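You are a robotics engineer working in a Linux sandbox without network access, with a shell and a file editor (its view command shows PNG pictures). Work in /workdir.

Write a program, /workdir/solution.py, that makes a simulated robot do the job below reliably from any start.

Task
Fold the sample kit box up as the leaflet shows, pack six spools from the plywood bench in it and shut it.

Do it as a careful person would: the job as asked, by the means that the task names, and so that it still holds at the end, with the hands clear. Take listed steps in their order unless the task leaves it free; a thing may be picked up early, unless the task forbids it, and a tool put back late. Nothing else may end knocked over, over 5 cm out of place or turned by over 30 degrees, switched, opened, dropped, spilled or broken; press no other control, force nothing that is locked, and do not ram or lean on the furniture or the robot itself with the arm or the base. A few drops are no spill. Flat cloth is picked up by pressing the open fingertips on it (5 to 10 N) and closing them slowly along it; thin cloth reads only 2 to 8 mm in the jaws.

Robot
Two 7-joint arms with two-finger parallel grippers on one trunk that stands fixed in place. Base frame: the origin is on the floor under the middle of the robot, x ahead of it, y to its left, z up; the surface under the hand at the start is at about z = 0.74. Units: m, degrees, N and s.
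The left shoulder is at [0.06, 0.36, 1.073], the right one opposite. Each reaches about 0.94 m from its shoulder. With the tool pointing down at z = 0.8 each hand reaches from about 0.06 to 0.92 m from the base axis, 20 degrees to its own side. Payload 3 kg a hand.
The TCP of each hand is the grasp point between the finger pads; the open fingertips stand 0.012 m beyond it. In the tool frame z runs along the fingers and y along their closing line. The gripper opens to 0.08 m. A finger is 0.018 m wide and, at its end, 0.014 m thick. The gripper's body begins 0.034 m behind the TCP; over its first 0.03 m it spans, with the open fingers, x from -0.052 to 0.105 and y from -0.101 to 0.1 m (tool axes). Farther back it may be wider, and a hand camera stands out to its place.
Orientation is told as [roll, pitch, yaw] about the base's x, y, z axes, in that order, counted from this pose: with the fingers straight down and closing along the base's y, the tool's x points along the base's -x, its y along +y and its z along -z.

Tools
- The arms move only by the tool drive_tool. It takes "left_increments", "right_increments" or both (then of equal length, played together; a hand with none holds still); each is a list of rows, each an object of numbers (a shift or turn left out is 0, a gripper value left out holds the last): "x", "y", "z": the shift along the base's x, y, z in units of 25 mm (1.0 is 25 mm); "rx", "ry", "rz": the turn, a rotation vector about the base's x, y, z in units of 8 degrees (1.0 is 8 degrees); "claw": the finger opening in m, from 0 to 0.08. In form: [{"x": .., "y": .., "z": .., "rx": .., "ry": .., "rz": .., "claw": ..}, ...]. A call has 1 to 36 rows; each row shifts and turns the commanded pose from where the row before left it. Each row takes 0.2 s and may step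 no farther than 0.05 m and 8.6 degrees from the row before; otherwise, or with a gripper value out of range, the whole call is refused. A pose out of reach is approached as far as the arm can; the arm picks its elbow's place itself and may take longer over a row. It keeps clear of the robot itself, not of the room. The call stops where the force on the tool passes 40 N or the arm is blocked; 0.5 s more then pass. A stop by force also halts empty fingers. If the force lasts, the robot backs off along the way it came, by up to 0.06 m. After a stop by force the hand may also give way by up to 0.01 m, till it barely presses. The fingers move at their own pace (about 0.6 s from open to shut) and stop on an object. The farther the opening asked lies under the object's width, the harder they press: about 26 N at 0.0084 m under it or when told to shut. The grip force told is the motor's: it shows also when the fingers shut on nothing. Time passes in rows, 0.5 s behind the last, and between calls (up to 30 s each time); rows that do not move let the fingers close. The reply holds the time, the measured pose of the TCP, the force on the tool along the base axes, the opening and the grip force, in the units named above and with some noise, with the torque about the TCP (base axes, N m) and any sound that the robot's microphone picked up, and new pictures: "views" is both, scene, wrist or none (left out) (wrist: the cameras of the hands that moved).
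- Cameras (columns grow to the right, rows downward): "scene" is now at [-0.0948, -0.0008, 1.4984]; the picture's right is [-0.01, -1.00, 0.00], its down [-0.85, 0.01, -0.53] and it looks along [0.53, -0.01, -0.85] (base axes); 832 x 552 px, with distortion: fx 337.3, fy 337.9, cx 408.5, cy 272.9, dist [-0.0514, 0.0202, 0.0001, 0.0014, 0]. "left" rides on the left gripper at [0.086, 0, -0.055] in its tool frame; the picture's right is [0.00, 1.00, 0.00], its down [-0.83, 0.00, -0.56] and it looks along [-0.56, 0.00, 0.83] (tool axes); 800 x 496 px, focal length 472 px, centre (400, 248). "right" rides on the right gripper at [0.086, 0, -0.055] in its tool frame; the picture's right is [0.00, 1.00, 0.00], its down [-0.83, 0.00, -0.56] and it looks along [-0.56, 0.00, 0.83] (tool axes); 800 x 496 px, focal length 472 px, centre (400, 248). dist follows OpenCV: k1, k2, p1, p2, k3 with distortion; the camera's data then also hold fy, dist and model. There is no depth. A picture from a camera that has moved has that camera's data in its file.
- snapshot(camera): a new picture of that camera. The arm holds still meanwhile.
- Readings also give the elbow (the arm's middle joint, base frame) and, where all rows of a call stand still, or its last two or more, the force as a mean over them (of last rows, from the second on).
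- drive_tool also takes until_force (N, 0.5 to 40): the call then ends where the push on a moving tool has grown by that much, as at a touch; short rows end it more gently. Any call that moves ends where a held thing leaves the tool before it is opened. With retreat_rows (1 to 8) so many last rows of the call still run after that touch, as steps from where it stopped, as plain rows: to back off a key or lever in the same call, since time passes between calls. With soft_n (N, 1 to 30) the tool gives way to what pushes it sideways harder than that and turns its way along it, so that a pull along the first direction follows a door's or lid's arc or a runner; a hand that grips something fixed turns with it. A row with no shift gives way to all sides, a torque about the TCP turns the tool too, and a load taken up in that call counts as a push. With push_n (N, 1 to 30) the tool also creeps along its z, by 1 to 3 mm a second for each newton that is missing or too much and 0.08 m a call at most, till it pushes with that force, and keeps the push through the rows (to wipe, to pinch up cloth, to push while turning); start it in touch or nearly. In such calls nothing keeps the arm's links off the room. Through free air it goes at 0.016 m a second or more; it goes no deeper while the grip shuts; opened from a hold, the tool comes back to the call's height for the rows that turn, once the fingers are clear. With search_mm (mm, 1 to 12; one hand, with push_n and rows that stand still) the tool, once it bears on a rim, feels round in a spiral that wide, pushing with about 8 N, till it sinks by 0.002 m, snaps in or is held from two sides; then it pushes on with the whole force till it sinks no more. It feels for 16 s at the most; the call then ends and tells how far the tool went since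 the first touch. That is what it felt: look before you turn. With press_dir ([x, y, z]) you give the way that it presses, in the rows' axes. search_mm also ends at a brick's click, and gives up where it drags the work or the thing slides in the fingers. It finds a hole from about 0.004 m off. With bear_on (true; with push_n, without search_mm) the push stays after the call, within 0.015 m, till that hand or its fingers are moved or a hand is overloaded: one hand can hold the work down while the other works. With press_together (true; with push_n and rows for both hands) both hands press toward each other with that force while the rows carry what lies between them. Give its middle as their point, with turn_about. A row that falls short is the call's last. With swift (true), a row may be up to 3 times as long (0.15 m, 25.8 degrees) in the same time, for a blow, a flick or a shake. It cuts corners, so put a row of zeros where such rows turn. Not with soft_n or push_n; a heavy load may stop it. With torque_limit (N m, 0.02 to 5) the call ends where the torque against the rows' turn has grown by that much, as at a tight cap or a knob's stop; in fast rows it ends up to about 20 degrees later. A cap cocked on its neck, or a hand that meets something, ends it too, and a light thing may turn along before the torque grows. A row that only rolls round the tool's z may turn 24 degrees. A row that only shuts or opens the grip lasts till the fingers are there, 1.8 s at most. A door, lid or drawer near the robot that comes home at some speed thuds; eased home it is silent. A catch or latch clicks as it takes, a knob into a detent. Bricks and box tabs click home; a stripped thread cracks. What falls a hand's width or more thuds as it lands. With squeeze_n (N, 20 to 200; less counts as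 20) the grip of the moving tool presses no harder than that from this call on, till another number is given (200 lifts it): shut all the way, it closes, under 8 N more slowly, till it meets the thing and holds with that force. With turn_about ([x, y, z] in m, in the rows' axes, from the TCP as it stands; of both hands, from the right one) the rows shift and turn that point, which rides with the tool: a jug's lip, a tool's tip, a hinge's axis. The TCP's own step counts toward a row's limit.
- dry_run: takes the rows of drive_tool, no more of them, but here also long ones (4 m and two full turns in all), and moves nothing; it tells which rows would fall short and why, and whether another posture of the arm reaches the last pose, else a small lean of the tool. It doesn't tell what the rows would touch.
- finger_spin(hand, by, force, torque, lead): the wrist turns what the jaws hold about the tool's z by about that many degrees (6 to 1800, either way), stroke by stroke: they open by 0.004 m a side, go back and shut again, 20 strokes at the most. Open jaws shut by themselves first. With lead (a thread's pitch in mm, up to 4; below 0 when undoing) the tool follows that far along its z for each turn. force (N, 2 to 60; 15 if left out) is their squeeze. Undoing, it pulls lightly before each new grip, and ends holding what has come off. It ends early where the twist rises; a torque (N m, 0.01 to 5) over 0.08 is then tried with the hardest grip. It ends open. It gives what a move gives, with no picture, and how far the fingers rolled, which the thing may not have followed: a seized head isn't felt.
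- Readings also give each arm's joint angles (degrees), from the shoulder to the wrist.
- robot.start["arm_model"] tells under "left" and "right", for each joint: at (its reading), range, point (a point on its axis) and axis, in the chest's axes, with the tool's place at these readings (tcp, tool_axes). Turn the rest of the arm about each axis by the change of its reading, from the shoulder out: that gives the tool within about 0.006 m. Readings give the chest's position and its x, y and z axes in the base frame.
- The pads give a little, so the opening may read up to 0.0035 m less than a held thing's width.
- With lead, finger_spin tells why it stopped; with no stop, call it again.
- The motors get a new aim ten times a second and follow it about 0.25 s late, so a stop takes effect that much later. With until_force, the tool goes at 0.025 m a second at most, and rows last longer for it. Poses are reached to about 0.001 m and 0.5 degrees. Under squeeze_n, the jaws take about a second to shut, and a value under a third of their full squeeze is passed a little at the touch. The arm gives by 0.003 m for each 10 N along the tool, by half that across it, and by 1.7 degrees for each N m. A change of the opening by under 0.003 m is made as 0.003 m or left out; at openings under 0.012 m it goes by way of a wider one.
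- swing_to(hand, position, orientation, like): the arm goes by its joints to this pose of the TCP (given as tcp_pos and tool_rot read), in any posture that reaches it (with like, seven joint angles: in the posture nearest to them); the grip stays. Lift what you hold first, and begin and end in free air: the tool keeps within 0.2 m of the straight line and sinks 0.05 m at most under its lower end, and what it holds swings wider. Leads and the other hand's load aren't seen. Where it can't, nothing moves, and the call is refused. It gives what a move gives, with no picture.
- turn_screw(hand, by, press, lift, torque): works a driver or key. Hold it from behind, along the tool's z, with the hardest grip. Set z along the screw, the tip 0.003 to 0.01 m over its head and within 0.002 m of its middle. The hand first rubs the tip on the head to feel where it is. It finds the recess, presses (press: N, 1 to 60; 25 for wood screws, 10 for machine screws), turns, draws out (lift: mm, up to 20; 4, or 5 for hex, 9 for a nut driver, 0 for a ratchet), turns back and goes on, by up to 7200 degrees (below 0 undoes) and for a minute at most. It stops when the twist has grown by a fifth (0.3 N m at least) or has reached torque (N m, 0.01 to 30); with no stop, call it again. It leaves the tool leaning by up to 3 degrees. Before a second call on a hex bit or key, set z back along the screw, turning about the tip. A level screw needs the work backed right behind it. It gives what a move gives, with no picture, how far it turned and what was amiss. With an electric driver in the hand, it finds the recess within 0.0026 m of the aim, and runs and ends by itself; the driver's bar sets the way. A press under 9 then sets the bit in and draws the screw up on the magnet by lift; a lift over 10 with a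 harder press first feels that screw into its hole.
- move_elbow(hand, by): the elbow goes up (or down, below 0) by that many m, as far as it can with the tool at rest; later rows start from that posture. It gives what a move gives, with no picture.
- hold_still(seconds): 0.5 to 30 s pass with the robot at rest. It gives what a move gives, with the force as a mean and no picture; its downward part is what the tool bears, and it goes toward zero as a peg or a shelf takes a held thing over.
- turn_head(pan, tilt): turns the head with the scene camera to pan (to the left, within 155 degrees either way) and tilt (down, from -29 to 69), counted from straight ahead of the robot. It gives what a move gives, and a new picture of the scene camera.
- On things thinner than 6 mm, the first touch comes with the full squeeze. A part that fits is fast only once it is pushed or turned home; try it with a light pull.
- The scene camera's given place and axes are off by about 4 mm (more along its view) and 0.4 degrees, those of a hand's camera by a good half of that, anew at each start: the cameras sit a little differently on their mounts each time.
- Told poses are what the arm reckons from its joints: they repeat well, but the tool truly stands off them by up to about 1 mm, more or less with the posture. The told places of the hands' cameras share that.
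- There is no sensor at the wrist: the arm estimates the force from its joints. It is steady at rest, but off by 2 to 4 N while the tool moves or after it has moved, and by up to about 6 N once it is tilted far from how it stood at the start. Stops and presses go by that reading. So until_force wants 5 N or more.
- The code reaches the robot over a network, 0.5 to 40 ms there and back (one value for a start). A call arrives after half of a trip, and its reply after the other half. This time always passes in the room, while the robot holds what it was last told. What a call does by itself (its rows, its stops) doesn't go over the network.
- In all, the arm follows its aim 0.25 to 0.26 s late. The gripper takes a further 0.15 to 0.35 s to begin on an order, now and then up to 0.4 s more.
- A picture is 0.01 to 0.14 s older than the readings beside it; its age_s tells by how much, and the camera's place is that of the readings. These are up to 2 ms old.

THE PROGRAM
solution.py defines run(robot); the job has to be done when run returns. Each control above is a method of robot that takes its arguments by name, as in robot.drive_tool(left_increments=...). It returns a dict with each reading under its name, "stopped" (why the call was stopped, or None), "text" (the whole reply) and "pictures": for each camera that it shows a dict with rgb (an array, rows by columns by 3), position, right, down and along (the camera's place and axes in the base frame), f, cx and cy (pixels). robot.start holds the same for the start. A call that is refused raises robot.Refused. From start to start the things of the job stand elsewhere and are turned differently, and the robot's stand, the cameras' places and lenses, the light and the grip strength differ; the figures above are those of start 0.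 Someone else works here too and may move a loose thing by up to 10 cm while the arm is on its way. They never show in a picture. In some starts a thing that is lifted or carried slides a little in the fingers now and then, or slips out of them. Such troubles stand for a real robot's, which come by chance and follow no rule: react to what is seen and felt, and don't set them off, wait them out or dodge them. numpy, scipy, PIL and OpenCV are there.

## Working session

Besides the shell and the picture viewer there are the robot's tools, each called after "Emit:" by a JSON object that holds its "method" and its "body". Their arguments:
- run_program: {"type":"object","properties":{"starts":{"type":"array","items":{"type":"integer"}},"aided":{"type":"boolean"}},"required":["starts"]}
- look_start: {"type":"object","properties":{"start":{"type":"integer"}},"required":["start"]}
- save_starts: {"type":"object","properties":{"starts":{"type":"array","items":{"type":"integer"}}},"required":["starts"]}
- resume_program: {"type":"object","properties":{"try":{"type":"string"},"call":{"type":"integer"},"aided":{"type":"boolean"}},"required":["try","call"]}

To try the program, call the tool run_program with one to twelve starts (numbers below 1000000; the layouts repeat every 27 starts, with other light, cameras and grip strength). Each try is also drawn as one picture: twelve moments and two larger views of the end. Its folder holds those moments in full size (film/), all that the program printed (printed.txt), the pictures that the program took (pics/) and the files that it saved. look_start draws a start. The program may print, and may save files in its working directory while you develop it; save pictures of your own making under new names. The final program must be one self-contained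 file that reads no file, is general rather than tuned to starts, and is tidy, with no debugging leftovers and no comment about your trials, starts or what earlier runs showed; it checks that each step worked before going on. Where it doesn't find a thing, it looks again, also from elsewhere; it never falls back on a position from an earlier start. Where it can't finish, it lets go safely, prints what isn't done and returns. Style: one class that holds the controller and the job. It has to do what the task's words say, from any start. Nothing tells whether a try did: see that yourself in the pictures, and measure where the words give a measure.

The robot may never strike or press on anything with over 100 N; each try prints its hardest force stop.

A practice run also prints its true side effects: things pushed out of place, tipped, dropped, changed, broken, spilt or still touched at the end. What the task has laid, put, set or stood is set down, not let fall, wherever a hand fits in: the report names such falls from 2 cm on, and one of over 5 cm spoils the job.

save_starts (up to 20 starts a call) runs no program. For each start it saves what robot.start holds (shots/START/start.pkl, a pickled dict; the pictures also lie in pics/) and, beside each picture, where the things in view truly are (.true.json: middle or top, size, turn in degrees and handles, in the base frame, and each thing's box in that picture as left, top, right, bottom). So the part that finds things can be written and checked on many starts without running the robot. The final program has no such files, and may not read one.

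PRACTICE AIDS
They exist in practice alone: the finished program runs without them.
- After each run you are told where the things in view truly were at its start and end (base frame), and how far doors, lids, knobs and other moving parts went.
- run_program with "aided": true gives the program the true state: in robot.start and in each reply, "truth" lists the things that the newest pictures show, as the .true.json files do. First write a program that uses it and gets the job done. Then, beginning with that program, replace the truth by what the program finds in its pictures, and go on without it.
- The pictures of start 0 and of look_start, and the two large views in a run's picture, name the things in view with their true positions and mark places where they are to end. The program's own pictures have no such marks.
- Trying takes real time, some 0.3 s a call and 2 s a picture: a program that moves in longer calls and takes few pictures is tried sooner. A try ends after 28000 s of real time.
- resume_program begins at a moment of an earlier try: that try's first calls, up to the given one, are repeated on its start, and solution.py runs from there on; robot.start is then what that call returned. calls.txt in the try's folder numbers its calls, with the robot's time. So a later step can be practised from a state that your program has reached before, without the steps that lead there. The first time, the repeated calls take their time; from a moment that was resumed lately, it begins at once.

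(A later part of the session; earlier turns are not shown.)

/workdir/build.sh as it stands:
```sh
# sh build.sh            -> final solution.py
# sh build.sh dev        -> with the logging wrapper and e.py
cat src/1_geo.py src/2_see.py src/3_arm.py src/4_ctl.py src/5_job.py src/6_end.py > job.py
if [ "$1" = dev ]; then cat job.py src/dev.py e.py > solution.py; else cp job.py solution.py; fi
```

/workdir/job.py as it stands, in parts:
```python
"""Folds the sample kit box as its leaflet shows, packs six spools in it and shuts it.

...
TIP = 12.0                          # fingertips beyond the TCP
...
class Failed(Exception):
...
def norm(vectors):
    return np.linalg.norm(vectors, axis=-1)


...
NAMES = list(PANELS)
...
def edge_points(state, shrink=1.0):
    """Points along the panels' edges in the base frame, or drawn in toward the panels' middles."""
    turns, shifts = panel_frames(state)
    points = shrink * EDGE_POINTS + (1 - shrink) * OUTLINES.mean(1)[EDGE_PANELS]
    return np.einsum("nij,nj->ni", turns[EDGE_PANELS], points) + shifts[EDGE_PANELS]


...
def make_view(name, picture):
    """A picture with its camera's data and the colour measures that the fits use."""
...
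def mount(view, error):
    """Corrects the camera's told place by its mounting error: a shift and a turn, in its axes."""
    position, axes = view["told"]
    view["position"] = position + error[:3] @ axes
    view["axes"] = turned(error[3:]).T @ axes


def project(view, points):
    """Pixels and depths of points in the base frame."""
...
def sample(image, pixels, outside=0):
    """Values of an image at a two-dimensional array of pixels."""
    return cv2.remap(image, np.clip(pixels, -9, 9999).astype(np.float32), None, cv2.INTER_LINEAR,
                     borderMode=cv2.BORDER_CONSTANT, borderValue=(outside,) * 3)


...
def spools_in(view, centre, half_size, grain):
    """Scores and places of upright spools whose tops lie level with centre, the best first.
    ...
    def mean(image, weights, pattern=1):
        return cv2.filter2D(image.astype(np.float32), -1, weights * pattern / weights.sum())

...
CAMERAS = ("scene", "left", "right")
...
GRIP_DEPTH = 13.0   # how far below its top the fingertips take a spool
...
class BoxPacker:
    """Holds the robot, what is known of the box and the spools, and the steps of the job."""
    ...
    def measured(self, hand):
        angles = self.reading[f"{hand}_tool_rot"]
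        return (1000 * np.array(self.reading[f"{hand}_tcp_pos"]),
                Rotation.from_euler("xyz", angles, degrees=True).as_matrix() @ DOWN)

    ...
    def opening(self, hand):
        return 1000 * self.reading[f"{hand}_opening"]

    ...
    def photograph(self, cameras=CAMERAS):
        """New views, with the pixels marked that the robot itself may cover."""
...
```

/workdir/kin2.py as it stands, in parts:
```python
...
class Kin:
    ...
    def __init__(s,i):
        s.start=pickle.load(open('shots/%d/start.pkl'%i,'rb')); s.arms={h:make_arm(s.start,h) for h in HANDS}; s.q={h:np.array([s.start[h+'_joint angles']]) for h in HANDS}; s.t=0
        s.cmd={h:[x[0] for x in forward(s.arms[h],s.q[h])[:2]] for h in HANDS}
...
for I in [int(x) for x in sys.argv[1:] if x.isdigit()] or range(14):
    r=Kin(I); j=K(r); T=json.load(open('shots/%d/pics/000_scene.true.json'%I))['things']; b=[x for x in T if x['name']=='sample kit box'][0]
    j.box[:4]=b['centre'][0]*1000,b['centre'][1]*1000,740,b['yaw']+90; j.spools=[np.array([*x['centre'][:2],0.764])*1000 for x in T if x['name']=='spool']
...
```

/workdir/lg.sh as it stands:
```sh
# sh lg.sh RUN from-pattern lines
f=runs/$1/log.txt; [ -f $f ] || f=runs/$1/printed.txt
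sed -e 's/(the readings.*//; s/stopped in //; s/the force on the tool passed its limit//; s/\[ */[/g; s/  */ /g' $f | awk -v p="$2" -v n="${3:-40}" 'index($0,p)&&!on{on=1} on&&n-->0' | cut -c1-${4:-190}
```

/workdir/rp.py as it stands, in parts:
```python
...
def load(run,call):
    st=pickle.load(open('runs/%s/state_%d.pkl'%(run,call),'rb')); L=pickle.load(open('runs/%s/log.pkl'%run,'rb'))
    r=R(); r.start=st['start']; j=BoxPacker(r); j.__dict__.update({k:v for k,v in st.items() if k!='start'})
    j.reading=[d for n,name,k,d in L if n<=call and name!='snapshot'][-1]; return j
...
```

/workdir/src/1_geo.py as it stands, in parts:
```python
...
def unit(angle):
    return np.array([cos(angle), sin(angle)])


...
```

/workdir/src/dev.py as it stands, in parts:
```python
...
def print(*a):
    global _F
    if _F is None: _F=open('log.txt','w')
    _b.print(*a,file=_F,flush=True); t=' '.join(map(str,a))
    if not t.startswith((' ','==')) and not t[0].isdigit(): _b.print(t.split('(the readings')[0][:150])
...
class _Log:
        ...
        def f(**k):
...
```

```bash
cd /workdir; sh lg.sh 054_start27 "right wing (call" 42 190; sh lg.sh 054_start30 "right wing (call" 45 190
```

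```text
== folding the lid's right wing (call 203, t370)
 fold_wing['right', 30, 0] merits[0, 24]
206 t384 L[-30.4 12.2 85.9] F[1 -1 0] o69.8 R[198.7 -170.7 108.8] F[-2 1 -4] o30.0 
 fit@209 ok 231/287 [405.7 -19.2 740.7 5.6] err[0.7 -0.2 0.6] t0 !TOP=90(85) !IN=90(94)
210 t388 L[-30.7 12. 3.8] F[-2 5 21] o69.8 R[198.2 -170.5 59.5] F[-1 0 -4] o30.0 
211 t393 (l F[-1 4 21]) R[94.8 -109.3 96.4] F[1 -2 -5] o29.6 
212 t399 R[64.8 -73.5 96.5] F[-1 -1 -4] o15.2 STOP row 25 (right hand): the held thing left the tool; the commanded pose is now the measured one
213 t400 L[-29.3 12.3 3.8] F[0 3 23] o69.8 (r F[-1 -1 -7]) 
214 t401 (l F[0 3 23]) R[65.6 -73.5 95.9] F[0 -7 -4] o15.2 
215 t403 R[65.8 -72.2 96.6] F[0 0 -3] o8.2 STOP row 1 (right hand): the held thing left the tool; the commanded pose is now the measured one
216 t404 L[-29.2 12.3 3.8] F[-1 5 25] o69.8 
217 t406 (l F[1 3 24]) R[65.4 -72.4 96.5] F[0 -3 -3] o8.2 
218 t410 wait (l F[2 3 24]) 
219 t420 (l F[1 3 26]) R[149.9 -72.2 83.9] F[-4 -2 -2] o80.0 
220 t422 (l F[3 3 26]) R[151.1 -164.5 134.1] F[-1 0 -5] o80.0 
221 t423 L[-28.6 11.5 88.7] F[1 -1 2] o69.8 
222 t425 L[90.3 242.8 237.7] F[0 -1 1] o69.8 R[39.7 -242.6 248.5] F[-2 0 -4] o80.0 
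226 t434 L[88.7 243.1 238.2] F[1 1 2] o80.0 R[39.9 -254. 238.1] F[-1 0 0] o80.0 
 fit@229 ok*** 1049/1135 [400.2 -12.2 740.7 0.1] err[0.2 -0.2 0.1] t0 BW=34(?)[58/61] LID=-0(-1)[18/27] rw=72(72)[165/173]
 fold_wing['right', 40, 1] merits[18]
233 t445 L[-30. 12.1 86.3] F[1 2 2] o69.8 R[162.6 -159.8 118. ] F[-1 -1 -4] o80.0 
 fit@236 ok 260/379 [400.7 -12.8 740.7 0.3] err[0.7 -0.8 0.3] t0 !TOP=90(85) !IN=90(94)
237 t449 L[-30.2 11.7 3.8] F[-2 3 21] o70.2 R[161.9 -159.8 68.3] F[-1 0 -5] o80.0 
238 t454 (l F[-1 2 19]) R[56.4 -94.2 96.3] F[0 0 -3] o40.2 
239 t459 R[64.8 -71.6 96.8] F[-2 -1 -5] o15.2 STOP row 17 (right hand): the held thing left the tool; the commanded pose is now the measured one
240 t460 L[-29.4 11.8 3.8] F[-3 4 24] o69.8 
241 t461 (l F[-2 4 24]) R[64.8 -71.8 96.7] F[-2 -3 -5] o15.2 
242 t463 (l F[-2 4 24]) R[65. -71.6 97. ] F[-1 -2 -4] o5.9 
243 t467 wait (l F[-2 4 24]) 
244 t472 (l F[0 3 24]) R[160. -70.7 67.4] F[-7 1 0] o80.0 
245 t473 R[157.4 -86.8 67.3] F[-3 -1 -4] o80.0 STOP row 3 (left hand): at 40 N 
folding the lid's right wing: row 3 (left hand): at 40 N 
246 t477 R[158.6 -134.4 74.7] F[-1 0 -4] o79.6 
247 t480 L[-34.2 11.5 55.7] F[2 0 1] o80.0 
248 t482 L[72.6 252. 237.7] F[2 2 1] o80.0 R[67.9 -235.5 249.7] F[-1 0 -4] o79.6 
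252 t490 L[70.9 250.3 238.3] F[1 1 1] o80.0 R[67.8 -249.8 238.2] F[-1 0 1] o79.6 
 fit@255 ok*** 1056/1151 [399.7 -16.1 740.7 -2.1] err[0.7 -0.1 -0.1] t0 BW=27(?)[62/64] LID=7(7)[16/28] rw=81(81)[144/152]
== folding the flap (call 255, t490)
 fold_flap['right', 'left'] merits[-1]
262 t505 L[172.9 159.5 76.2] F[0 4 2] o80.0 R[-30.5 -12.1 86.3] F[1 -1 1] o69.4 
 fit@265 ok 459/539 [399.4 -15.8 740.7 -1.9] err[0.4 0.2 0.1] t0 !TOP=90(85) !IN=90(94)
266 t509 L[172.1 159.8 46.8] F[1 2 2] o80.0 R[-30.2 -11.5 3.5] F[-5 -2 22] o69.8 
== folding the lid's right wing (call 209, t362)
 fold_wing['right', 40, 0] merits[12]
215 t375 L[-30.5 11.3 85.6] F[0 -1 0] o69.9 R[199.2 -171. 108.6] F[-2 -1 -1] o29.9 
 fit@218 ok 290/375 [501.2 37.7 741.3 2.3] err[0.2 -0.3 0.3] t0 !TOP=90(85)
219 t379 L[-29.3 11.7 2.3] F[-3 2 17] o69.9 R[198.9 -171. 59.2] F[-2 -2 -1] o29.9 
220 t383 (l F[-3 2 16]) R[95.2 -110.3 96.7] F[0 0 -4] o29.6 
221 t389 (l F[-1 2 15]) R[66.9 -74.5 96.7] F[-2 -9 -1] o16.2 
222 t391 R[67.1 -74. 96.4] F[-3 -1 -2] o9.3 STOP row 4 (right hand): the held thing left the tool; the commanded pose is now the measured one
223 t392 L[-28.8 12.5 2.6] F[0 -2 1] o69.9 STOP row 2 (right hand): the held thing left the tool; the commanded pose is now the measured one
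224 t393 R[67. -74.3 96.6] F[-4 -3 -2] o7.8 
225 t394 L[-28.6 12.4 2.3] F[0 0 18] o69.9 
226 t396 (l F[0 1 18]) R[65.9 -73.8 96.6] F[-2 -7 -2] o7.5 
227 t400 wait (l F[0 1 18]) (r F[-3 -7 -3]) 
228 t407 (l F[0 1 18]) R[151.2 -72.2 84.1] F[-5 -2 0] o80.0 
229 t408 (l F[2 0 17]) R[151.6 -165.5 133.5] F[-1 -1 -3] o80.0 
230 t410 L[-27.4 11.4 89.1] F[0 -1 -1] o69.9 
231 t412 L[12.4 251.2 238. ] F[0 0 0] o69.9 R[-9.4 -237. 248.8] F[-1 -1 -3] o80.0 
237 t422 L[10.1 250.2 237.7] F[2 -2 0] o80.0 R[-9.9 -248.8 237.9] F[-2 1 0] o80.0 
 fit@240 ok*** 657/776 [495.4 42.2 741.3 -1.5] err[0.4 0.2 -0.5] t0 !TOP=90(85) BW=35(?)[30/37] LID=0(?)[9/18] rw=72(73)[118/126]
 fold_wing['right', 40, 1] merits[19]
246 t435 L[-30.2 11.9 85.6] F[-1 -2 0] o69.9 R[161.8 -159.8 117.8] F[-3 -1 -2] o80.0 
 fit@249 ok 448/567 [495. 41. 741.3 -1.2] err[-0. -1. -0.2] t0 !TOP=90(85)
250 t439 L[-29.7 12.1 2.2] F[-3 0 17] o70.2 R[161.7 -159.4 68.2] F[-2 -2 -2] o80.0 
251 t445 (l F[-1 -1 16]) R[55.6 -94. 95.7] F[-2 -3 -3] o40.0 
252 t449 R[65.3 -72.5 96.3] F[-2 -3 -2] o14.5 STOP row 17 (right hand): the held thing left the tool; the commanded pose is now the measured one
253 t450 L[-29.2 12.3 2.2] F[-1 0 16] o69.9 
254 t451 (l F[-1 0 16]) R[65.5 -72.5 96.3] F[-2 -6 -2] o14.5 
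255 t453 (l F[-1 0 16]) R[65.3 -72. 96.5] F[-3 -5 -3] o7.0 
256 t457 wait (l F[-1 1 16]) 
257 t462 (l F[1 -1 16]) R[159.5 -70.5 69.5] F[-9 -1 2] o80.0 
258 t464 (l F[7 -3 14]) R[162. -165.6 118.2] F[-3 -2 -2] o79.5 
259 t466 L[-27.5 10.4 89.7] F[0 -1 0] o69.9 
260 t467 L[-3. 251.8 237.8] F[1 -1 0] o69.9 R[4.8 -236.3 248.9] F[-2 -1 -2] o79.5 
266 t477 L[-5. 251.4 238. ] F[1 -1 1] o80.0 R[6.1 -248.6 238.1] F[0 0 0] o79.5 
 fit@269 ok*** 724/850 [492.3 41.3 741.3 -6.9] err[0.3 1.3 0.1] t0 !TOP=90(85) BW=23(?)[35/45] LID=5(?)[13/15] rw=76(76)[111/127]
 spools 6 err[0.8 1.5 2.3 1.8 3.3 1.5] true 6 tilts [0, 0, 0, 0, 0, 0]
 fold_wing['right', 40, 2] merits[-8, -8, -8]
275 t492 L[-30.5 11.6 86. ] F[1 -2 0] o69.9 R[174.4 -159.8 90.3] F[-3 -1 -2] o79.5 
 fit@278 ok 561/717 [492.1 40.3 741.3 -6.7] err[0.1 0.3 0.3] t0 !TOP=90(85)
279 t494 L[-29.4 11.6 66.4] F[2 0 1] o69.9 R[174.4 -160.4 45.6] F[-3 -1 -1] o79.5 STOP row 4 (right hand): at 40 N 
folding the lid's right wing: row 4 (right hand): at 40 N 
280 t498 L[-37.7 12.2 117.8] F[0 -1 -1] o80.0 
281 t501 R[174.2 -210.7 51.7] F[-3 0 -2] o79.5 
282 t504 L[-27. 249.4 238.6] F[1 0 0] o80.0 R[29.1 -235.8 248.7] F[-3 -2 -3] o79.5 
288 t514 L[-29.6 249.4 238.3] F[1 -1 0] o80.0 R[29.6 -247.4 238.3] F[1 0 0] o79.5 
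```

```bash
cd /workdir && cat runs/054_start33/log.txt | cut -c1-200; ls runs/054_start33/pics; python3 m2.py 3 600 054_start33/pics/$(ls runs/054_start33/pics | grep png | grep scene | sed -n 2p) 054_start33/pics/$(ls runs/054_start33/pics | grep png | grep left | sed -n 2p) 054_start33/pics/$(ls runs/054_start33/pics | grep png | grep right | sed -n 2p); cat m2.py
```

```text
  fit@3 BAD 347/732 [373.7  11.6 740.   15.1] err[-1.3 -0.4  0.1] t0
  4 t2  L[ 74.7 223.6 337.7] F[ 1 -2  0] o80.0 R[  41.9 -320.9  292.6] F[ 1 -1 -1] o80.0 
  fit@7 BAD 285/684 [373.9  11.6 740.   15.1] err[-1.1 -0.4  0.1] t0
  8 t3  L[ 74.8 283.8 357.4] F[-1  0  1] o80.0 R[  42.1 -380.6  312.9] F[1 0 0] o80.0 
  fit@11 BAD 226/596 [373.4  10.9 740.   15.1] err[-1.6 -1.1  0.1] t0
 12 t5  L[ 74.8 344.5 377.9] F[ 0 -1  0] o80.0 R[  41.7 -440.3  333.2] F[ 0 -1  0] o80.0 
Not done: the flat box was not found, and all that follows it.
end call 12 t5 cpu3
000_left.json
000_left.png
000_right.json
000_right.png
000_scene.json
000_scene.png
001_scene.json
001_scene.png
002_left.json
002_left.png
003_right.json
003_right.png
005_scene.json
005_scene.png
006_left.json
006_left.png
007_right.json
007_right.png
009_scene.json
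009_scene.png
010_left.json
010_left.png
011_right.json
011_right.png
import sys,cv2,numpy as np
# m2.py cols width file[:x0,y0,x1,y1] ...   (files relative to runs/)
n,W=int(sys.argv[1]),int(sys.argv[2]); I=[]
for a in sys.argv[3:]:
    f,*c=a.split(':'); im=cv2.imread('runs/'+f)
    if c: x0,y0,x1,y1=map(int,c[0].split(',')); im=im[y0:y1,x0:x1]
    im=cv2.resize(im,(W,W*im.shape[0]//im.shape[1]),interpolation=cv2.INTER_AREA if W<im.shape[1] else cv2.INTER_CUBIC); cv2.putText(im,f.replace('/pics','')[:-4],(3,14),0,0.45,(0,255,255)); I.append(im)
H=max(i.shape[0] for i in I); I=[np.pad(i,((0,H-i.shape[0]),(0,0),(0,0))) for i in I]
I+=[I[0]*0]*(-len(I)%n)
cv2.imwrite('tmp/a.png',np.vstack([np.hstack(I[i:i+n]) for i in range(0,len(I),n)]))
```

View /workdir/tmp/a.png

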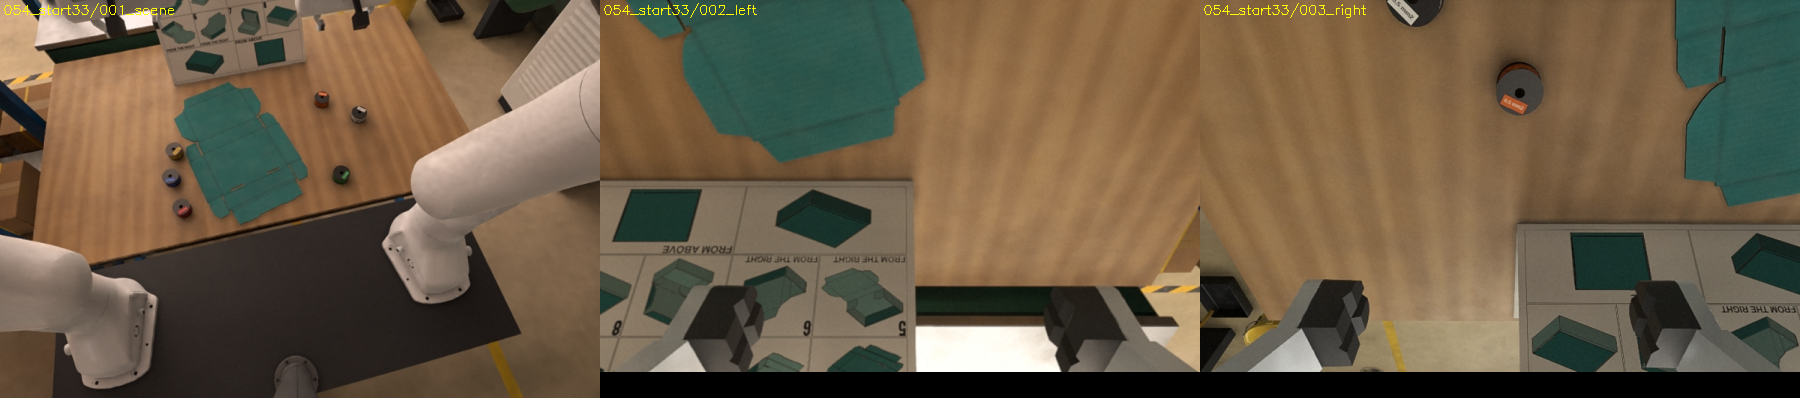

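Emit:
{"method": "save_starts", "body": {"starts": [27,28,29,30,31,32,33,34,35,36,37,38,39,40,54,55,56,57,58,59]}}

```text
shots/27: start.pkl, pics/000_scene.true.json, pics/000_right.true.json, pics/000_left.true.json
shots/28: start.pkl, pics/000_scene.true.json, pics/000_right.true.json, pics/000_left.true.json
shots/29: start.pkl, pics/000_scene.true.json, pics/000_right.true.json, pics/000_left.true.json
shots/30: start.pkl, pics/000_scene.true.json, pics/000_right.true.json, pics/000_left.true.json
shots/31: start.pkl, pics/000_scene.true.json, pics/000_right.true.json, pics/000_left.true.json
shots/32: start.pkl, pics/000_scene.true.json, pics/000_right.true.json, pics/000_left.true.json
shots/33: start.pkl, pics/000_scene.true.json, pics/000_right.true.json, pics/000_left.true.json
shots/34: start.pkl, pics/000_scene.true.json, pics/000_right.true.json, pics/000_left.true.json
shots/35: start.pkl, pics/000_scene.true.json, pics/000_right.true.json, pics/000_left.true.json
shots/36: start.pkl, pics/000_scene.true.json, pics/000_right.true.json, pics/000_left.true.json
shots/37: start.pkl, pics/000_scene.true.json, pics/000_right.true.json, pics/000_left.true.json
shots/38: start.pkl, pics/000_scene.true.json, pics/000_right.true.json, pics/000_left.true.json
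shots/39: start.pkl, pics/000_scene.true.json, pics/000_right.true.json, pics/000_left.true.json
shots/40: start.pkl, pics/000_scene.true.json, pics/000_right.true.json, pics/000_left.true.json
shots/54: start.pkl, pics/000_scene.true.json, pics/000_right.true.json, pics/000_left.true.json
shots/55: start.pkl, pics/000_scene.true.json, pics/000_right.true.json, pics/000_left.true.json
shots/56: start.pkl, pics/000_scene.true.json, pics/000_right.true.json, pics/000_left.true.json
shots/57: start.pkl, pics/000_scene.true.json, pics/000_right.true.json, pics/000_left.true.json
shots/58: start.pkl, pics/000_scene.true.json, pics/000_right.true.json, pics/000_left.true.json
shots/59: start.pkl, pics/000_scene.true.json, pics/000_right.true.json, pics/000_left.true.json
```

Emit:
{"method": "save_starts", "body": {"starts": [60,61,62,63,64,65,66,67,81,82,83,84,85,86,87,88,89,90,91,92]}}

```text
shots/60: start.pkl, pics/000_scene.true.json, pics/000_right.true.json, pics/000_left.true.json
shots/61: start.pkl, pics/000_scene.true.json, pics/000_right.true.json, pics/000_left.true.json
shots/62: start.pkl, pics/000_scene.true.json, pics/000_right.true.json, pics/000_left.true.json
shots/63: start.pkl, pics/000_scene.true.json, pics/000_right.true.json, pics/000_left.true.json
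shots/64: start.pkl, pics/000_scene.true.json, pics/000_right.true.json, pics/000_left.true.json
shots/65: start.pkl, pics/000_scene.true.json, pics/000_right.true.json, pics/000_left.true.json
shots/66: start.pkl, pics/000_scene.true.json, pics/000_right.true.json, pics/000_left.true.json
shots/67: start.pkl, pics/000_scene.true.json, pics/000_right.true.json, pics/000_left.true.json
shots/81: start.pkl, pics/000_scene.true.json, pics/000_right.true.json, pics/000_left.true.json
shots/82: start.pkl, pics/000_scene.true.json, pics/000_right.true.json, pics/000_left.true.json
shots/83: start.pkl, pics/000_scene.true.json, pics/000_right.true.json, pics/000_left.true.json
shots/84: start.pkl, pics/000_scene.true.json, pics/000_right.true.json, pics/000_left.true.json
shots/85: start.pkl, pics/000_scene.true.json, pics/000_right.true.json, pics/000_left.true.json
shots/86: start.pkl, pics/000_scene.true.json, pics/000_right.true.json, pics/000_left.true.json
shots/87: start.pkl, pics/000_scene.true.json, pics/000_right.true.json, pics/000_left.true.json
shots/88: start.pkl, pics/000_scene.true.json, pics/000_right.true.json, pics/000_left.true.json
shots/89: start.pkl, pics/000_scene.true.json, pics/000_right.true.json, pics/000_left.true.json
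shots/90: start.pkl, pics/000_scene.true.json, pics/000_right.true.json, pics/000_left.true.json
shots/91: start.pkl, pics/000_scene.true.json, pics/000_right.true.json, pics/000_left.true.json
shots/92: start.pkl, pics/000_scene.true.json, pics/000_right.true.json, pics/000_left.true.json
```

Emit:
{"method": "save_starts", "body": {"starts": [108,109,110,111,112,113,114,115,116,117,118,119,120,121,135,136,137,138,139,140]}}

```text
shots/108: start.pkl, pics/000_scene.true.json, pics/000_right.true.json, pics/000_left.true.json
shots/109: start.pkl, pics/000_scene.true.json, pics/000_right.true.json, pics/000_left.true.json
shots/110: start.pkl, pics/000_scene.true.json, pics/000_right.true.json, pics/000_left.true.json
shots/111: start.pkl, pics/000_scene.true.json, pics/000_right.true.json, pics/000_left.true.json
shots/112: start.pkl, pics/000_scene.true.json, pics/000_right.true.json, pics/000_left.true.json
shots/113: start.pkl, pics/000_scene.true.json, pics/000_right.true.json, pics/000_left.true.json
shots/114: start.pkl, pics/000_scene.true.json, pics/000_right.true.json, pics/000_left.true.json
shots/115: start.pkl, pics/000_scene.true.json, pics/000_right.true.json, pics/000_left.true.json
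shots/116: start.pkl, pics/000_scene.true.json, pics/000_right.true.json, pics/000_left.true.json
shots/117: start.pkl, pics/000_scene.true.json, pics/000_right.true.json, pics/000_left.true.json
shots/118: start.pkl, pics/000_scene.true.json, pics/000_right.true.json, pics/000_left.true.json
shots/119: start.pkl, pics/000_scene.true.json, pics/000_right.true.json, pics/000_left.true.json
shots/120: start.pkl, pics/000_scene.true.json, pics/000_right.true.json, pics/000_left.true.json
shots/121: start.pkl, pics/000_scene.true.json, pics/000_right.true.json, pics/000_left.true.json
shots/135: start.pkl, pics/000_scene.true.json, pics/000_right.true.json, pics/000_left.true.json
shots/136: start.pkl, pics/000_scene.true.json, pics/000_right.true.json, pics/000_left.true.json
shots/137: start.pkl, pics/000_scene.true.json, pics/000_right.true.json, pics/000_left.true.json
shots/138: start.pkl, pics/000_scene.true.json, pics/000_right.true.json, pics/000_left.true.json
shots/139: start.pkl, pics/000_scene.true.json, pics/000_right.true.json, pics/000_left.true.json
shots/140: start.pkl, pics/000_scene.true.json, pics/000_right.true.json, pics/000_left.true.json
```

```bash
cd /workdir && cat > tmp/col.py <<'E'
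import pickle,json,os
from job import *
np.set_printoptions(suppress=True,linewidth=220,precision=2)
rows=[]
for i in sorted(map(int,os.listdir('shots'))):
    st=pickle.load(open('shots/%d/start.pkl'%i,'rb')); T=json.load(open('shots/%d/pics/000_scene.true.json'%i))['things']; b=[x for x in T if x['name']=='sample kit box'][0]
    box=np.r_[b['centre'][0]*1000,b['centre'][1]*1000,740,b['yaw']+90,np.zeros(len(NAMES)-1)]
    for c in CAMERAS:
        v=make_view(c,st['pictures'][c]); mount(v,np.zeros(6))
        p,d=project(v,edge_points(box,0.6)); H,W=v['teal'].shape; ok=(p[:,0]>3)&(p[:,0]<W-3)&(p[:,1]>3)&(p[:,1]<H-3)
        g=np.array([(x,y,0) for x in range(-100,200,20) for y in (-420,-380,-340,340,380,420)])+box[:3]; q,_=project(v,g); ok2=(q[:,0]>3)&(q[:,0]<W-3)&(q[:,1]>3)&(q[:,1]<H-3)
        if ok.sum()<30 or ok2.sum()<5: continue
        col=np.median(sample(v['colours'],p[ok][None])[0],0); t=np.median(sample(v['teal'],p[ok][None])); ben=np.median(sample(v['colours'],q[ok2][None])[0],0)
        rows.append((t,i,c,col,ben,np.median(sample(v['teal'],q[ok2][None]))))
rows.sort(key=lambda r:r[0])
for r in rows[:12]+rows[len(rows)//2-2:len(rows)//2+2]+rows[-8:]: print('%.2f'%r[0],r[1],r[2],r[3].round(),r[4].round(),'%.2f'%r[5],r[3]/r[4], r[4]/r[4][1])
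R=np.array([r[3]/r[4] for r in rows]); R=R/R[:,1:2]; print(len(rows),R.mean(0),R.std(0)); B=np.array([r[4]/r[4][1] for r in rows]); print(B.mean(0),B.std(0),B.min(0),B.max(0)); print(np.percentile([r[4][1] for r in rows],[0,10,50,90,100]))
E
sh build.sh dev; PYTHONPATH=. python3 tmp/col.py
```

```text
Traceback (most recent call last):
  File "/workdir/tmp/col.py", line 2, in <module>
    from job import *
  File "/workdir/job.py", line 12, in <module>
    import cv2
ModuleNotFoundError: No module named 'cv2'
```

```bash
cd /workdir && PYTHONPATH=.:$PYTHONPATH python3 tmp/col.py
```

```text
0.19 82 scene [51. 84. 72.] [154. 106.  69.] -0.48 [0.33 0.79 1.05] [1.45 1.   0.65]
0.23 33 scene [52. 90. 80.] [152. 107.  71.] -0.45 [0.34 0.83 1.12] [1.42 1.   0.66]
0.23 91 left [49. 88. 77.] [146. 106.  70.] -0.45 [0.34 0.83 1.1 ] [1.38 1.   0.65]
0.24 67 scene [51. 91. 80.] [150. 113.  78.] -0.40 [0.34 0.81 1.03] [1.33 1.   0.69]
0.25 33 left [45. 84. 73.] [141. 105.  67.] -0.44 [0.32 0.79 1.08] [1.34 1.   0.64]
0.26 137 right [37. 67. 61.] [109.  76.  49.] -0.46 [0.34 0.88 1.26] [1.42 1.   0.64]
0.27 67 left [46. 88. 78.] [150. 117.  76.] -0.41 [0.31 0.76 1.02] [1.29 1.   0.66]
0.27 117 scene [40. 74. 66.] [157. 121.  83.] -0.38 [0.25 0.61 0.8 ] [1.3  1.   0.69]
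0.27 30 left [48. 85. 79.] [149. 111.  79.] -0.39 [0.32 0.76 1.  ] [1.34 1.   0.71]
0.28 111 scene [ 57. 102.  94.] [174. 132.  93.] -0.38 [0.33 0.77 1.01] [1.32 1.   0.71]
0.29 39 left [ 58. 106.  99.] [152. 115.  79.] -0.39 [0.38 0.92 1.25] [1.32 1.   0.69]
0.29 109 scene [49. 91. 84.] [143. 108.  75.] -0.38 [0.35 0.84 1.11] [1.32 1.   0.7 ]
0.34 28 scene [50. 99. 95.] [134. 107.  80.] -0.31 [0.38 0.92 1.19] [1.25 1.   0.75]
0.34 110 scene [41. 78. 79.] [131. 103.  77.] -0.32 [0.31 0.76 1.02] [1.28 1.   0.75]
0.34 11 right [46. 91. 88.] [129. 102.  73.] -0.34 [0.35 0.89 1.2 ] [1.26 1.   0.72]
0.35 30 right [ 53. 103. 101.] [156. 120.  81.] -0.40 [0.34 0.86 1.24] [1.3  1.   0.68]
0.39 118 right [41. 89. 88.] [100.  81.  56.] -0.34 [0.42 1.09 1.58] [1.23 1.   0.69]
0.39 13 right [36. 77. 79.] [120. 100.  72.] -0.31 [0.3  0.77 1.09] [1.2  1.   0.72]
0.39 92 scene [34. 73. 75.] [126. 110.  86.] -0.21 [0.27 0.66 0.88] [1.15 1.   0.78]
0.39 85 right [ 47. 101. 101.] [136. 114.  81.] -0.31 [0.34 0.89 1.24] [1.2  1.   0.72]
0.40 135 left [39. 85. 86.] [143. 120.  89.] -0.29 [0.27 0.71 0.96] [1.18 1.   0.74]
0.40 29 left [36. 82. 88.] [126. 114.  96.] -0.17 [0.28 0.72 0.92] [1.1  1.   0.85]
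0.40 89 scene [43. 94. 96.] [120. 104.  80.] -0.24 [0.36 0.9  1.2 ] [1.15 1.   0.77]
0.42 7 right [28. 68. 71.] [106.  92.  66.] -0.28 [0.27 0.74 1.08] [1.15 1.   0.72]
212 [0.4  1.   1.36] [0.01 0.   0.05]
[1.26 1.   0.72] [0.05 0.   0.04] [1.1  1.   0.61] [1.45 1.   0.85]
[ 61.41  90.79 108.74 128.34 162.68]
```

```bash
cd /workdir && grep -n -B3 "not where it was" runs/054_start31/log.txt | cut -c1-170 | sed -n 1,24p; grep -n -B3 "not where it was" runs/054_start39/log.txt | cut -c1-170 | sed -n 1,12p; grep -n -B3 "not where it was" runs/054_start40/log.txt | cut -c1-170; ls runs/054_start31/pics | tail -5
```

```text
245-351 t706 swing_to R[ 194.  -174.9  239.5] F[1 0 0] o79.8 miss8 
246-  move_spool['right', [395.0, -277.0, 765.0], [27.0, -52.0, 27.0], 45, -45, 0] merits[9, 9, -56, -28, -31, -47]
247-354 t710  L[-84.9 320.2 237.9] F[-2  1 -1] o79.8 R[ 109.6 -165.9  101.2] F[ 0 -1  1] o57.6 
248:packing spool 1: the spool is not where it was
--
265-== packing spool 2 (call 382, t763)
266-  move_spool['right', [395.0, -277.0, 765.0], [27.0, -52.0, 27.0], 45, -45, 0] merits[8, -56, -28, -46]
267-385 t776  L[-85.4 320.  238.2] F[-1 -1  0] o79.8 R[ 109.4 -165.6  100.6] F[0 0 1] o57.6 
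268:packing spool 2: the spool is not where it was
--
285-== packing spool 3 (call 413, t820)
286-  move_spool['right', [396.0, -277.0, 765.0], [27.0, -52.0, 27.0], 45, -45, 0] merits[9, -56, -28, -47]
287-416 t833  L[-85.5 320.2 238.2] F[-1 -1 -1] o80.1 R[ 109.3 -165.6  101.8] F[-2  0  1] o57.6 
288:packing spool 3: the spool is not where it was
--
307-448 t898 swing_to L[-50.7 259.2 237.8] F[-1  1 -2] o80.1 miss7 
308-  move_spool['right', [396.0, -277.0, 765.0], [27.0, 52.0, 27.0], 45, 45, 0] merits[9, -53, -28, -47]
309-450 t902  L[-84.8 320.8 237.8] F[ 0  1 -1] o80.1 R[ 109.9 -166.3  101.4] F[-1  0  0] o57.6 
310:packing spool 4: the spool is not where it was
--
314-  fit@459 ok*** 757/840 [383.6 -78.8 740.5 -30. ] err[ 0.6  0.2 -0. ] t0 BW=41(41)[42/46] LID=6(5)[30/37]
315-  move_spool['right', [396.0, -277.0, 765.0], [27.0, 0.0, 27.0], 45, 45, 0] merits[9, 9, 7, -56, -53, -28, -28, -28, -47, -47]
316-462 t934  L[-85.  320.  238.2] F[-1 -1  0] o80.1 R[ 109.2 -165.8  101.2] F[-1  0  1] o57.6 
317:packing spool 4: the spool is not where it was
197-== packing spool 1 (call 300, t550)
198-  move_spool['left', [387.0, 119.0, 765.0], [-23.0, 52.0, 27.0], -45, -45, 0] merits[25]
199-303 t560  L[-88.3 161.7 101.7] F[ 0  2 -1] o57.6 R[ 109.4 -303.4  238.1] F[1 0 2] o79.7 
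200:packing spool 1: the spool is not where it was
--
204-  fit@312 ok*** 689/806 [435.1 -58.7 740.6 -13.5] err[ 1.1  0.3 -0.5] t0 BW=41(?)[37/49] LID=-0(-0)[71/97]
205-  move_spool['left', [477.0, 143.0, 765.0], [-23.0, 52.0, 27.0], -45, -45, 0] merits[25]
206-315 t580  L[ -6.1 206.8 101.3] F[ 0  2 -1] o57.6 R[ 108.6 -302.9  237.5] F[1 1 2] o79.7 
207:packing spool 1: the spool is not where it was
--
225-== packing spool 2 (call 343, t625)
226-  move_spool['left', [387.0, 121.0, 765.0], [-23.0, 52.0, 27.0], -45, -45, 0] merits[25]
229-== packing spool 4 (call 337, t621)
230-  move_spool['right', [641.0, -218.0, 765.0], [-23.0, -52.0, 27.0], 60, 45, 0] merits[25]
231-340 t630  L[-91.7 306.6 238.6] F[-1 -2  2] o79.8 R[ 204.3 -185.1  101.3] F[ 1 -2  2] o58.0 
232:packing spool 4: the spool is not where it was
--
249-== packing spool 5 (call 368, t672)
250-  move_spool['right', [642.0, -217.0, 765.0], [27.0, 0.0, 27.0], 60, 45, 0] merits[25]
251-371 t682  L[-93.4 306.  238.5] F[ 0 -2  1] o79.8 R[ 207.3 -183.4  100.8] F[-1  0 -1] o58.0 
252:packing spool 5: the spool is not where it was
698_scene.png
699_left.json
699_left.png
700_right.json
700_right.png
```

```bash
cd /workdir && cat rp.py | head -40; ls runs/054_start31/pics | grep -E "^3(5|6)[0-9]_.*png" | tr '\n' ' '; echo; ls runs/054_start39/pics | grep -E "^3(0|1|2)[0-9]_.*png" | tr '\n' ' '; echo;  ls runs/054_start40/pics | grep -E "^3(4|5)[0-9]_.*png" | tr '\n' ' '; grep -E "^ *(354|355|356) " runs/054_start31/calls.txt
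```

```text
"replay of the planning at a saved state: rp.py RUN CALL"
import sys,pickle
from job import *
np.set_printoptions(suppress=True,linewidth=220,precision=0)
class R:
    class Refused(Exception): pass
def load(run,call):
    st=pickle.load(open('runs/%s/state_%d.pkl'%(run,call),'rb')); L=pickle.load(open('runs/%s/log.pkl'%run,'rb'))
    r=R(); r.start=st['start']; j=BoxPacker(r); j.__dict__.update({k:v for k,v in st.items() if k!='start'})
    j.reading=[d for n,name,k,d in L if n<=call and name!='snapshot'][-1]; return j
def explain(j,step,a):
    paths=j.rehearse(step,a); m,post=j.plan(paths); print(a,'merit',round(m))
    for h,path in paths.items():
        print(' ',h,'now',j.joints(h)[0],'->',post[h],'swing',[x[0].round() for x in j.routes_to(h,post[h][None])])
        S=postures_for(j.arms[h],*path[0]); q=S; M=np.full((7,len(S)),99.)
        for p,Rr in path:
            q=follow(j.arms[h],q,p,Rr); M=np.minimum(M,np.r_[j.margins(h,q)[0],[30-10*norm(forward(j.arms[h],q)[0]-p)]])
        sw=np.max([x[0] for x in j.routes_to(h,S)],0); shown=[]
        for i in np.argsort(-M.min(0)):
            if len(shown)<5 and all(abs(S[i]-S[k]).max()>25 for k in shown): shown.append(i); print('     ',S[i],M[:,i],'swing %.0f'%sw[i])
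def arms_gap(j,step,a,n=6):
    paths=j.rehearse(step,a); m,post=j.plan(paths); L={}; M={}
    for h,path in paths.items():
        q=post[h][None]; L[h]=[]; M[h]=[]
        for p,Rr in path:
            q=follow(j.arms[h],q,p,Rr); mm,l=j.margins(h,q); L[h].append(l[0]); M[h].append(np.r_[mm[:,0],30-10*norm(forward(j.arms[h],q)[0][0]-p)])
    g=gaps(np.array(L['left']),np.array(L['right']),slice(5,None),slice(5,None)); g[...,-2:,-2:]=1e9
    print(a,'merit %.0f'%m,{h:np.min(M[h],0) for h in HANDS},post)
    for i in np.argsort(g.min((1,2)))[:n]:
        k=np.unravel_index(g[i].argmin(),g[i].shape); print('   row',i,'/',len(g),'gap %.0f'%g[i].min(),np.add(k,5),*[j.in_box(paths[h][i][0]+TIP*paths[h][i][1][:,2]) for h in HANDS])
360_scene.png 361_left.png 362_right.png 367_scene.png 368_left.png 369_right.png 
301_scene.png 302_left.png 303_right.png 310_scene.png 311_left.png 312_right.png 
344_left.png 353_scene.png 354_left.png 355_right.png 359_left.png 354 710.0 s drive_tool
355 710.0 s snapshot
356 713.8 s drive_tool
```

```bash
cd /workdir && cat > pv.py <<'E'
"pictures of a run by call number"
import os,pickle,json,cv2,numpy as np
def pics(run):
    L=pickle.load(open('runs/%s/log.pkl'%run,'rb')); F=sorted((f for f in os.listdir('runs/%s/pics'%run) if f.endswith('.png') and not f.startswith('000')),key=lambda f:int(f.split('_')[0]))
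    S=[(n,k['camera'],d) for n,name,k,d in L if name=='snapshot']
    return {n:('runs/%s/pics/%s'%(run,f),c,d) for (n,c,d),f in zip(S,F)},len(S),len(F)
def picture(f):
    j=json.load(open(f[:-4]+'.json')); return j,cv2.imread(f)[...,::-1]
E
python3 - <<'E'
from pv import *
for run,c in (('054_start31',355),('054_start39',304),('054_start39',316),('054_start40',341)):
    P,a,b=pics(run); print(a,b,P[c][:2]); 
print(picture(P[c][0])[0])
E
ls runs/054_start31/pics | grep png | awk -F_ '{printf $1" "}' | cut -c1-900; grep snapshot runs/054_start31/calls.txt | awk '{printf $1" "}' | cut -c1-900
```

```text
189 189 ('runs/054_start31/pics/392_right.png', 'right')
176 176 ('runs/054_start39/pics/338_left.png', 'left')
176 176 ('runs/054_start39/pics/350_left.png', 'left')
126 126 ('runs/054_start40/pics/379_right.png', 'right')
{'position': [0.5778, -0.2766, 0.9088], 'right': [-0.6872, 0.7264, 0.0056], 'down': [0.604, 0.567, 0.5599], 'along': [0.4036, 0.3882, -0.8285], 'f': 472.4, 'cx': 400.0, 'cy': 248.0, 'age_s': 0.029}
000 000 000 001 002 003 006 007 010 011 013 014 016 017 018 029 030 031 043 044 045 061 062 063 068 069 070 079 080 081 097 098 099 107 108 109 128 129 130 138 139 140 158 159 160 164 165 166 175 176 177 196 197 198 201 202 203 216 217 218 221 222 223 236 237 238 242 243 244 263 264 265 269 270 271 290 291 292 302 303 304 322 323 324 334 335 336 340 341 342 360 361 362 367 368 369 383 384 385 392 398 399 400 404 409 418 419 420 424 430 431 432 436 441 449 450 451 455 461 462 463 470 475 484 485 486 490 496 497 498 502 508 509 510 514 520 521 522 529 535 536 537 542 547 558 559 560 564 570 571 572 576 582 583 584 589 594 602 603 604 608 614 615 616 620 626 627 628 632 638 639 640 644 650 651 652 656 662 663 664 668 674 675 676 680 686 687 688 692 698 699 700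 
1 2 3 6 7 9 10 12 13 15 16 17 26 27 28 37 38 39 51 52 53 57 58 59 66 67 68 80 81 82 89 90 91 106 107 108 115 116 117 132 133 134 138 139 140 148 149 150 167 168 169 172 173 174 186 187 188 191 192 193 205 206 207 211 212 213 230 231 232 236 237 238 256 257 258 268 269 270 287 288 289 299 300 301 305 306 307 324 325 326 331 332 333 346 347 348 355 361 362 363 367 372 380 381 382 386 392 393 394 398 403 411 412 413 417 423 424 425 432 437 445 446 447 451 457 458 459 463 469 470 471 475 481 482 483 490 496 497 498 503 508 519 520 521 525 531 532 533 537 543 544 545 550 555 563 564 565 569 575 576 577 581 587 588 589 593 599 600 601 605 611 612 613 617 623 624 625 629 635 636 637 641 647 648 649 653 659 660 661 
```

```bash
cd /workdir && python3 m2.py 3 600 054_start31/pics/392_right.png 054_start39/pics/338_left.png 054_start40/pics/379_right.png
```

```text
(no output)
```

View /workdir/tmp/a.png

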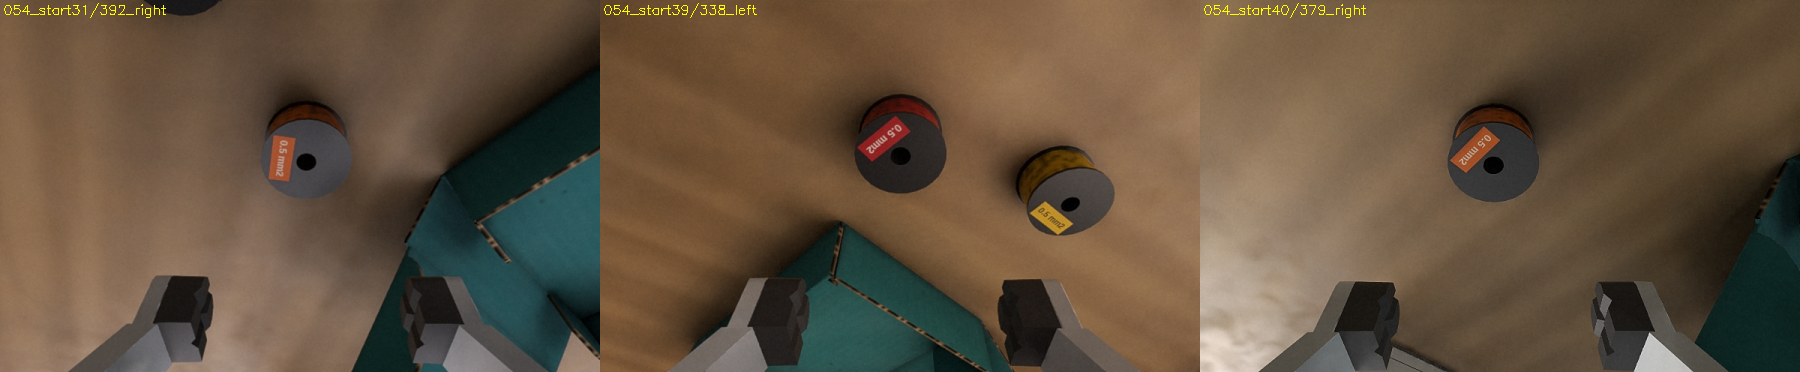

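```bash
cd /workdir && cat > tmp/sp.py <<'E'
import glob,sys,pickle,os
from pv import *
import job
from job import *
np.set_printoptions(suppress=True,linewidth=220,precision=2)
class R:
    class Refused(Exception): pass
def closeviews():
    out=[]
    for d in sorted(glob.glob('runs/05[34]_start*')):
        run=d[5:]; P,a,b=pics(run)
        if a!=b or a<20: continue
        L=pickle.load(open(d+'/log.pkl','rb')); last=sorted(glob.glob(d+'/state_*.pkl'),key=lambda f:int(f.split('_')[-1][:-4]))[-1]; st=pickle.load(open(last,'rb'))
        r=R(); r.start=st['start']; j=BoxPacker(r); j.mounts=st['mounts']
        for i,(n,name,k,dd) in enumerate(L):
            if name=='snapshot' and k['camera']!='scene' and L[i-1][1]!='snapshot' and n>30 and L[i+1][1]!='snapshot':
                j.reading=L[i-1][3]; meta,rgb=picture(P[n][0]); meta['rgb']=rgb
                T=dd['truth']; T=T.get('things',[]) if isinstance(T,dict) else T
                S=[np.array(x['centre'])*1000+(0,0,12) for x in T if x['name']=='spool']
                tcp,ax=j.measured(k['camera'])
                if not S: continue
                held=j.opening(k['camera'])<50; exp=tcp+TIP*ax[:,2]+(GRIP_DEPTH*Z if held else (GRIP_DEPTH-90)*Z); s=min(S,key=lambda s:norm(s-exp))
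                if norm(s-exp)>10: continue
                out.append((run,n,k['camera'],P[n][0],j.reading,st['start'],st['mounts'],s,held))
    return out
if __name__=='__main__':
    C=closeviews() if not os.path.exists('tmp/close.pkl') else pickle.load(open('tmp/close.pkl','rb')); pickle.dump(C,open('tmp/close.pkl','wb'))
    res=[]
    for run,n,cam,f,reading,start,mounts,s,held in C:
        r=R(); r.start=start; meta,rgb=picture(f); meta['rgb']=rgb; r.snapshot=lambda camera:{'pictures':{camera:meta}}
        j=BoxPacker(r); j.mounts=mounts; j.reading=reading
        v=j.photograph([cam])[0]
        out=[]
        for dz in (0,1.5,-1.5):
            F=spools_in(v,s+(0.4,0.3,dz),(60,60),float(sys.argv[1])); F=[(sc,norm(p-s)) for sc,p in F if norm(p-s)<10]
            out.append(F[0] if F else (0,99))
        res.append((held,out[0][0],run,n,np.array(out).ravel()))
    for h in (False,True):
        A=sorted([x for x in res if x[0]==h],key=lambda x:x[1]); print('held',h,len(A),np.percentile([x[4][[0,2,4]] for x in A],[0,10,25,50,90],axis=0).T, 'err',np.percentile([x[4][1] for x in A],[50,90]))
        for x in A[:3]: print('  ',x[2:])
E
PYTHONPATH=.:$PYTHONPATH python3 tmp/sp.py 1;PYTHONPATH=.:$PYTHONPATH python3 tmp/sp.py 2
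```

```text
held False 114 [[0.   0.   0.   1.04 1.14]
 [0.   0.   0.   1.01 1.13]
 [0.   0.   0.   1.05 1.14]] err [ 1.5 99. ]
   ('053_start0', 377, array([ 0, 99,  0, 99,  0, 99]))
   ('053_start0', 389, array([ 0, 99,  0, 99,  0, 99]))
   ('053_start0', 401, array([ 0, 99,  0, 99,  0, 99]))
held True 63 [[0. 0. 0. 0. 0.]
 [0. 0. 0. 0. 0.]
 [0. 0. 0. 0. 0.]] err [99. 99.]
   ('053_start0', 348, array([ 0, 99,  0, 99,  0, 99]))
   ('053_start1', 300, array([ 0, 99,  0, 99,  0, 99]))
   ('053_start1', 319, array([ 0, 99,  0, 99,  0, 99]))
held False 114 [[0.   0.   0.   0.99 1.09]
 [0.   0.   0.   0.97 1.1 ]
 [0.   0.   0.   0.99 1.09]] err [ 1.75 99.  ]
   ('053_start0', 377, array([ 0, 99,  0, 99,  0, 99]))
   ('053_start0', 389, array([ 0, 99,  0, 99,  0, 99]))
   ('053_start0', 401, array([ 0, 99,  0, 99,  0, 99]))
held True 63 [[0. 0. 0. 0. 0.]
 [0. 0. 0. 0. 0.]
 [0. 0. 0. 0. 0.]] err [99. 99.]
   ('053_start0', 348, array([ 0, 99,  0, 99,  0, 99]))
   ('053_start1', 300, array([ 0, 99,  0, 99,  0, 99]))
   ('053_start1', 319, array([ 0, 99,  0, 99,  0, 99]))
```

```bash
cd /workdir && cat > tmp/sp2.py <<'E'
from sp import *
C=pickle.load(open('tmp/close.pkl','rb')); I=[]
for run,n,cam,f,reading,start,mounts,s,held in C:
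    if (run,n) in (('054_start31',355),('054_start39',304),('053_start0',377),('053_start0',348),('053_start1',300),('053_start1',319)):
        r=R(); r.start=start; meta,rgb=picture(f); meta['rgb']=rgb; r.snapshot=lambda camera:{'pictures':{camera:meta}}
        j=BoxPacker(r); j.mounts=mounts; j.reading=reading
        v=j.photograph([cam])[0]; im=rgb[...,::-1].copy(); im[v['hidden']>0,0]=160
        p,_=project(v,s+22*np.c_[unit(np.arange(0,360,15)).T,np.zeros(24)])
        for q in p: cv2.circle(im,tuple(q.astype(int).tolist()),2,(0,255,0),-1)
        I.append(cv2.resize(im,(520,322)))
cv2.imwrite('tmp/a.png',np.vstack([np.hstack(I[:3]),np.hstack(I[3:])]))
E
PYTHONPATH=.:tmp:$PYTHONPATH python3 tmp/sp2.py
```

```text
(no output)
```

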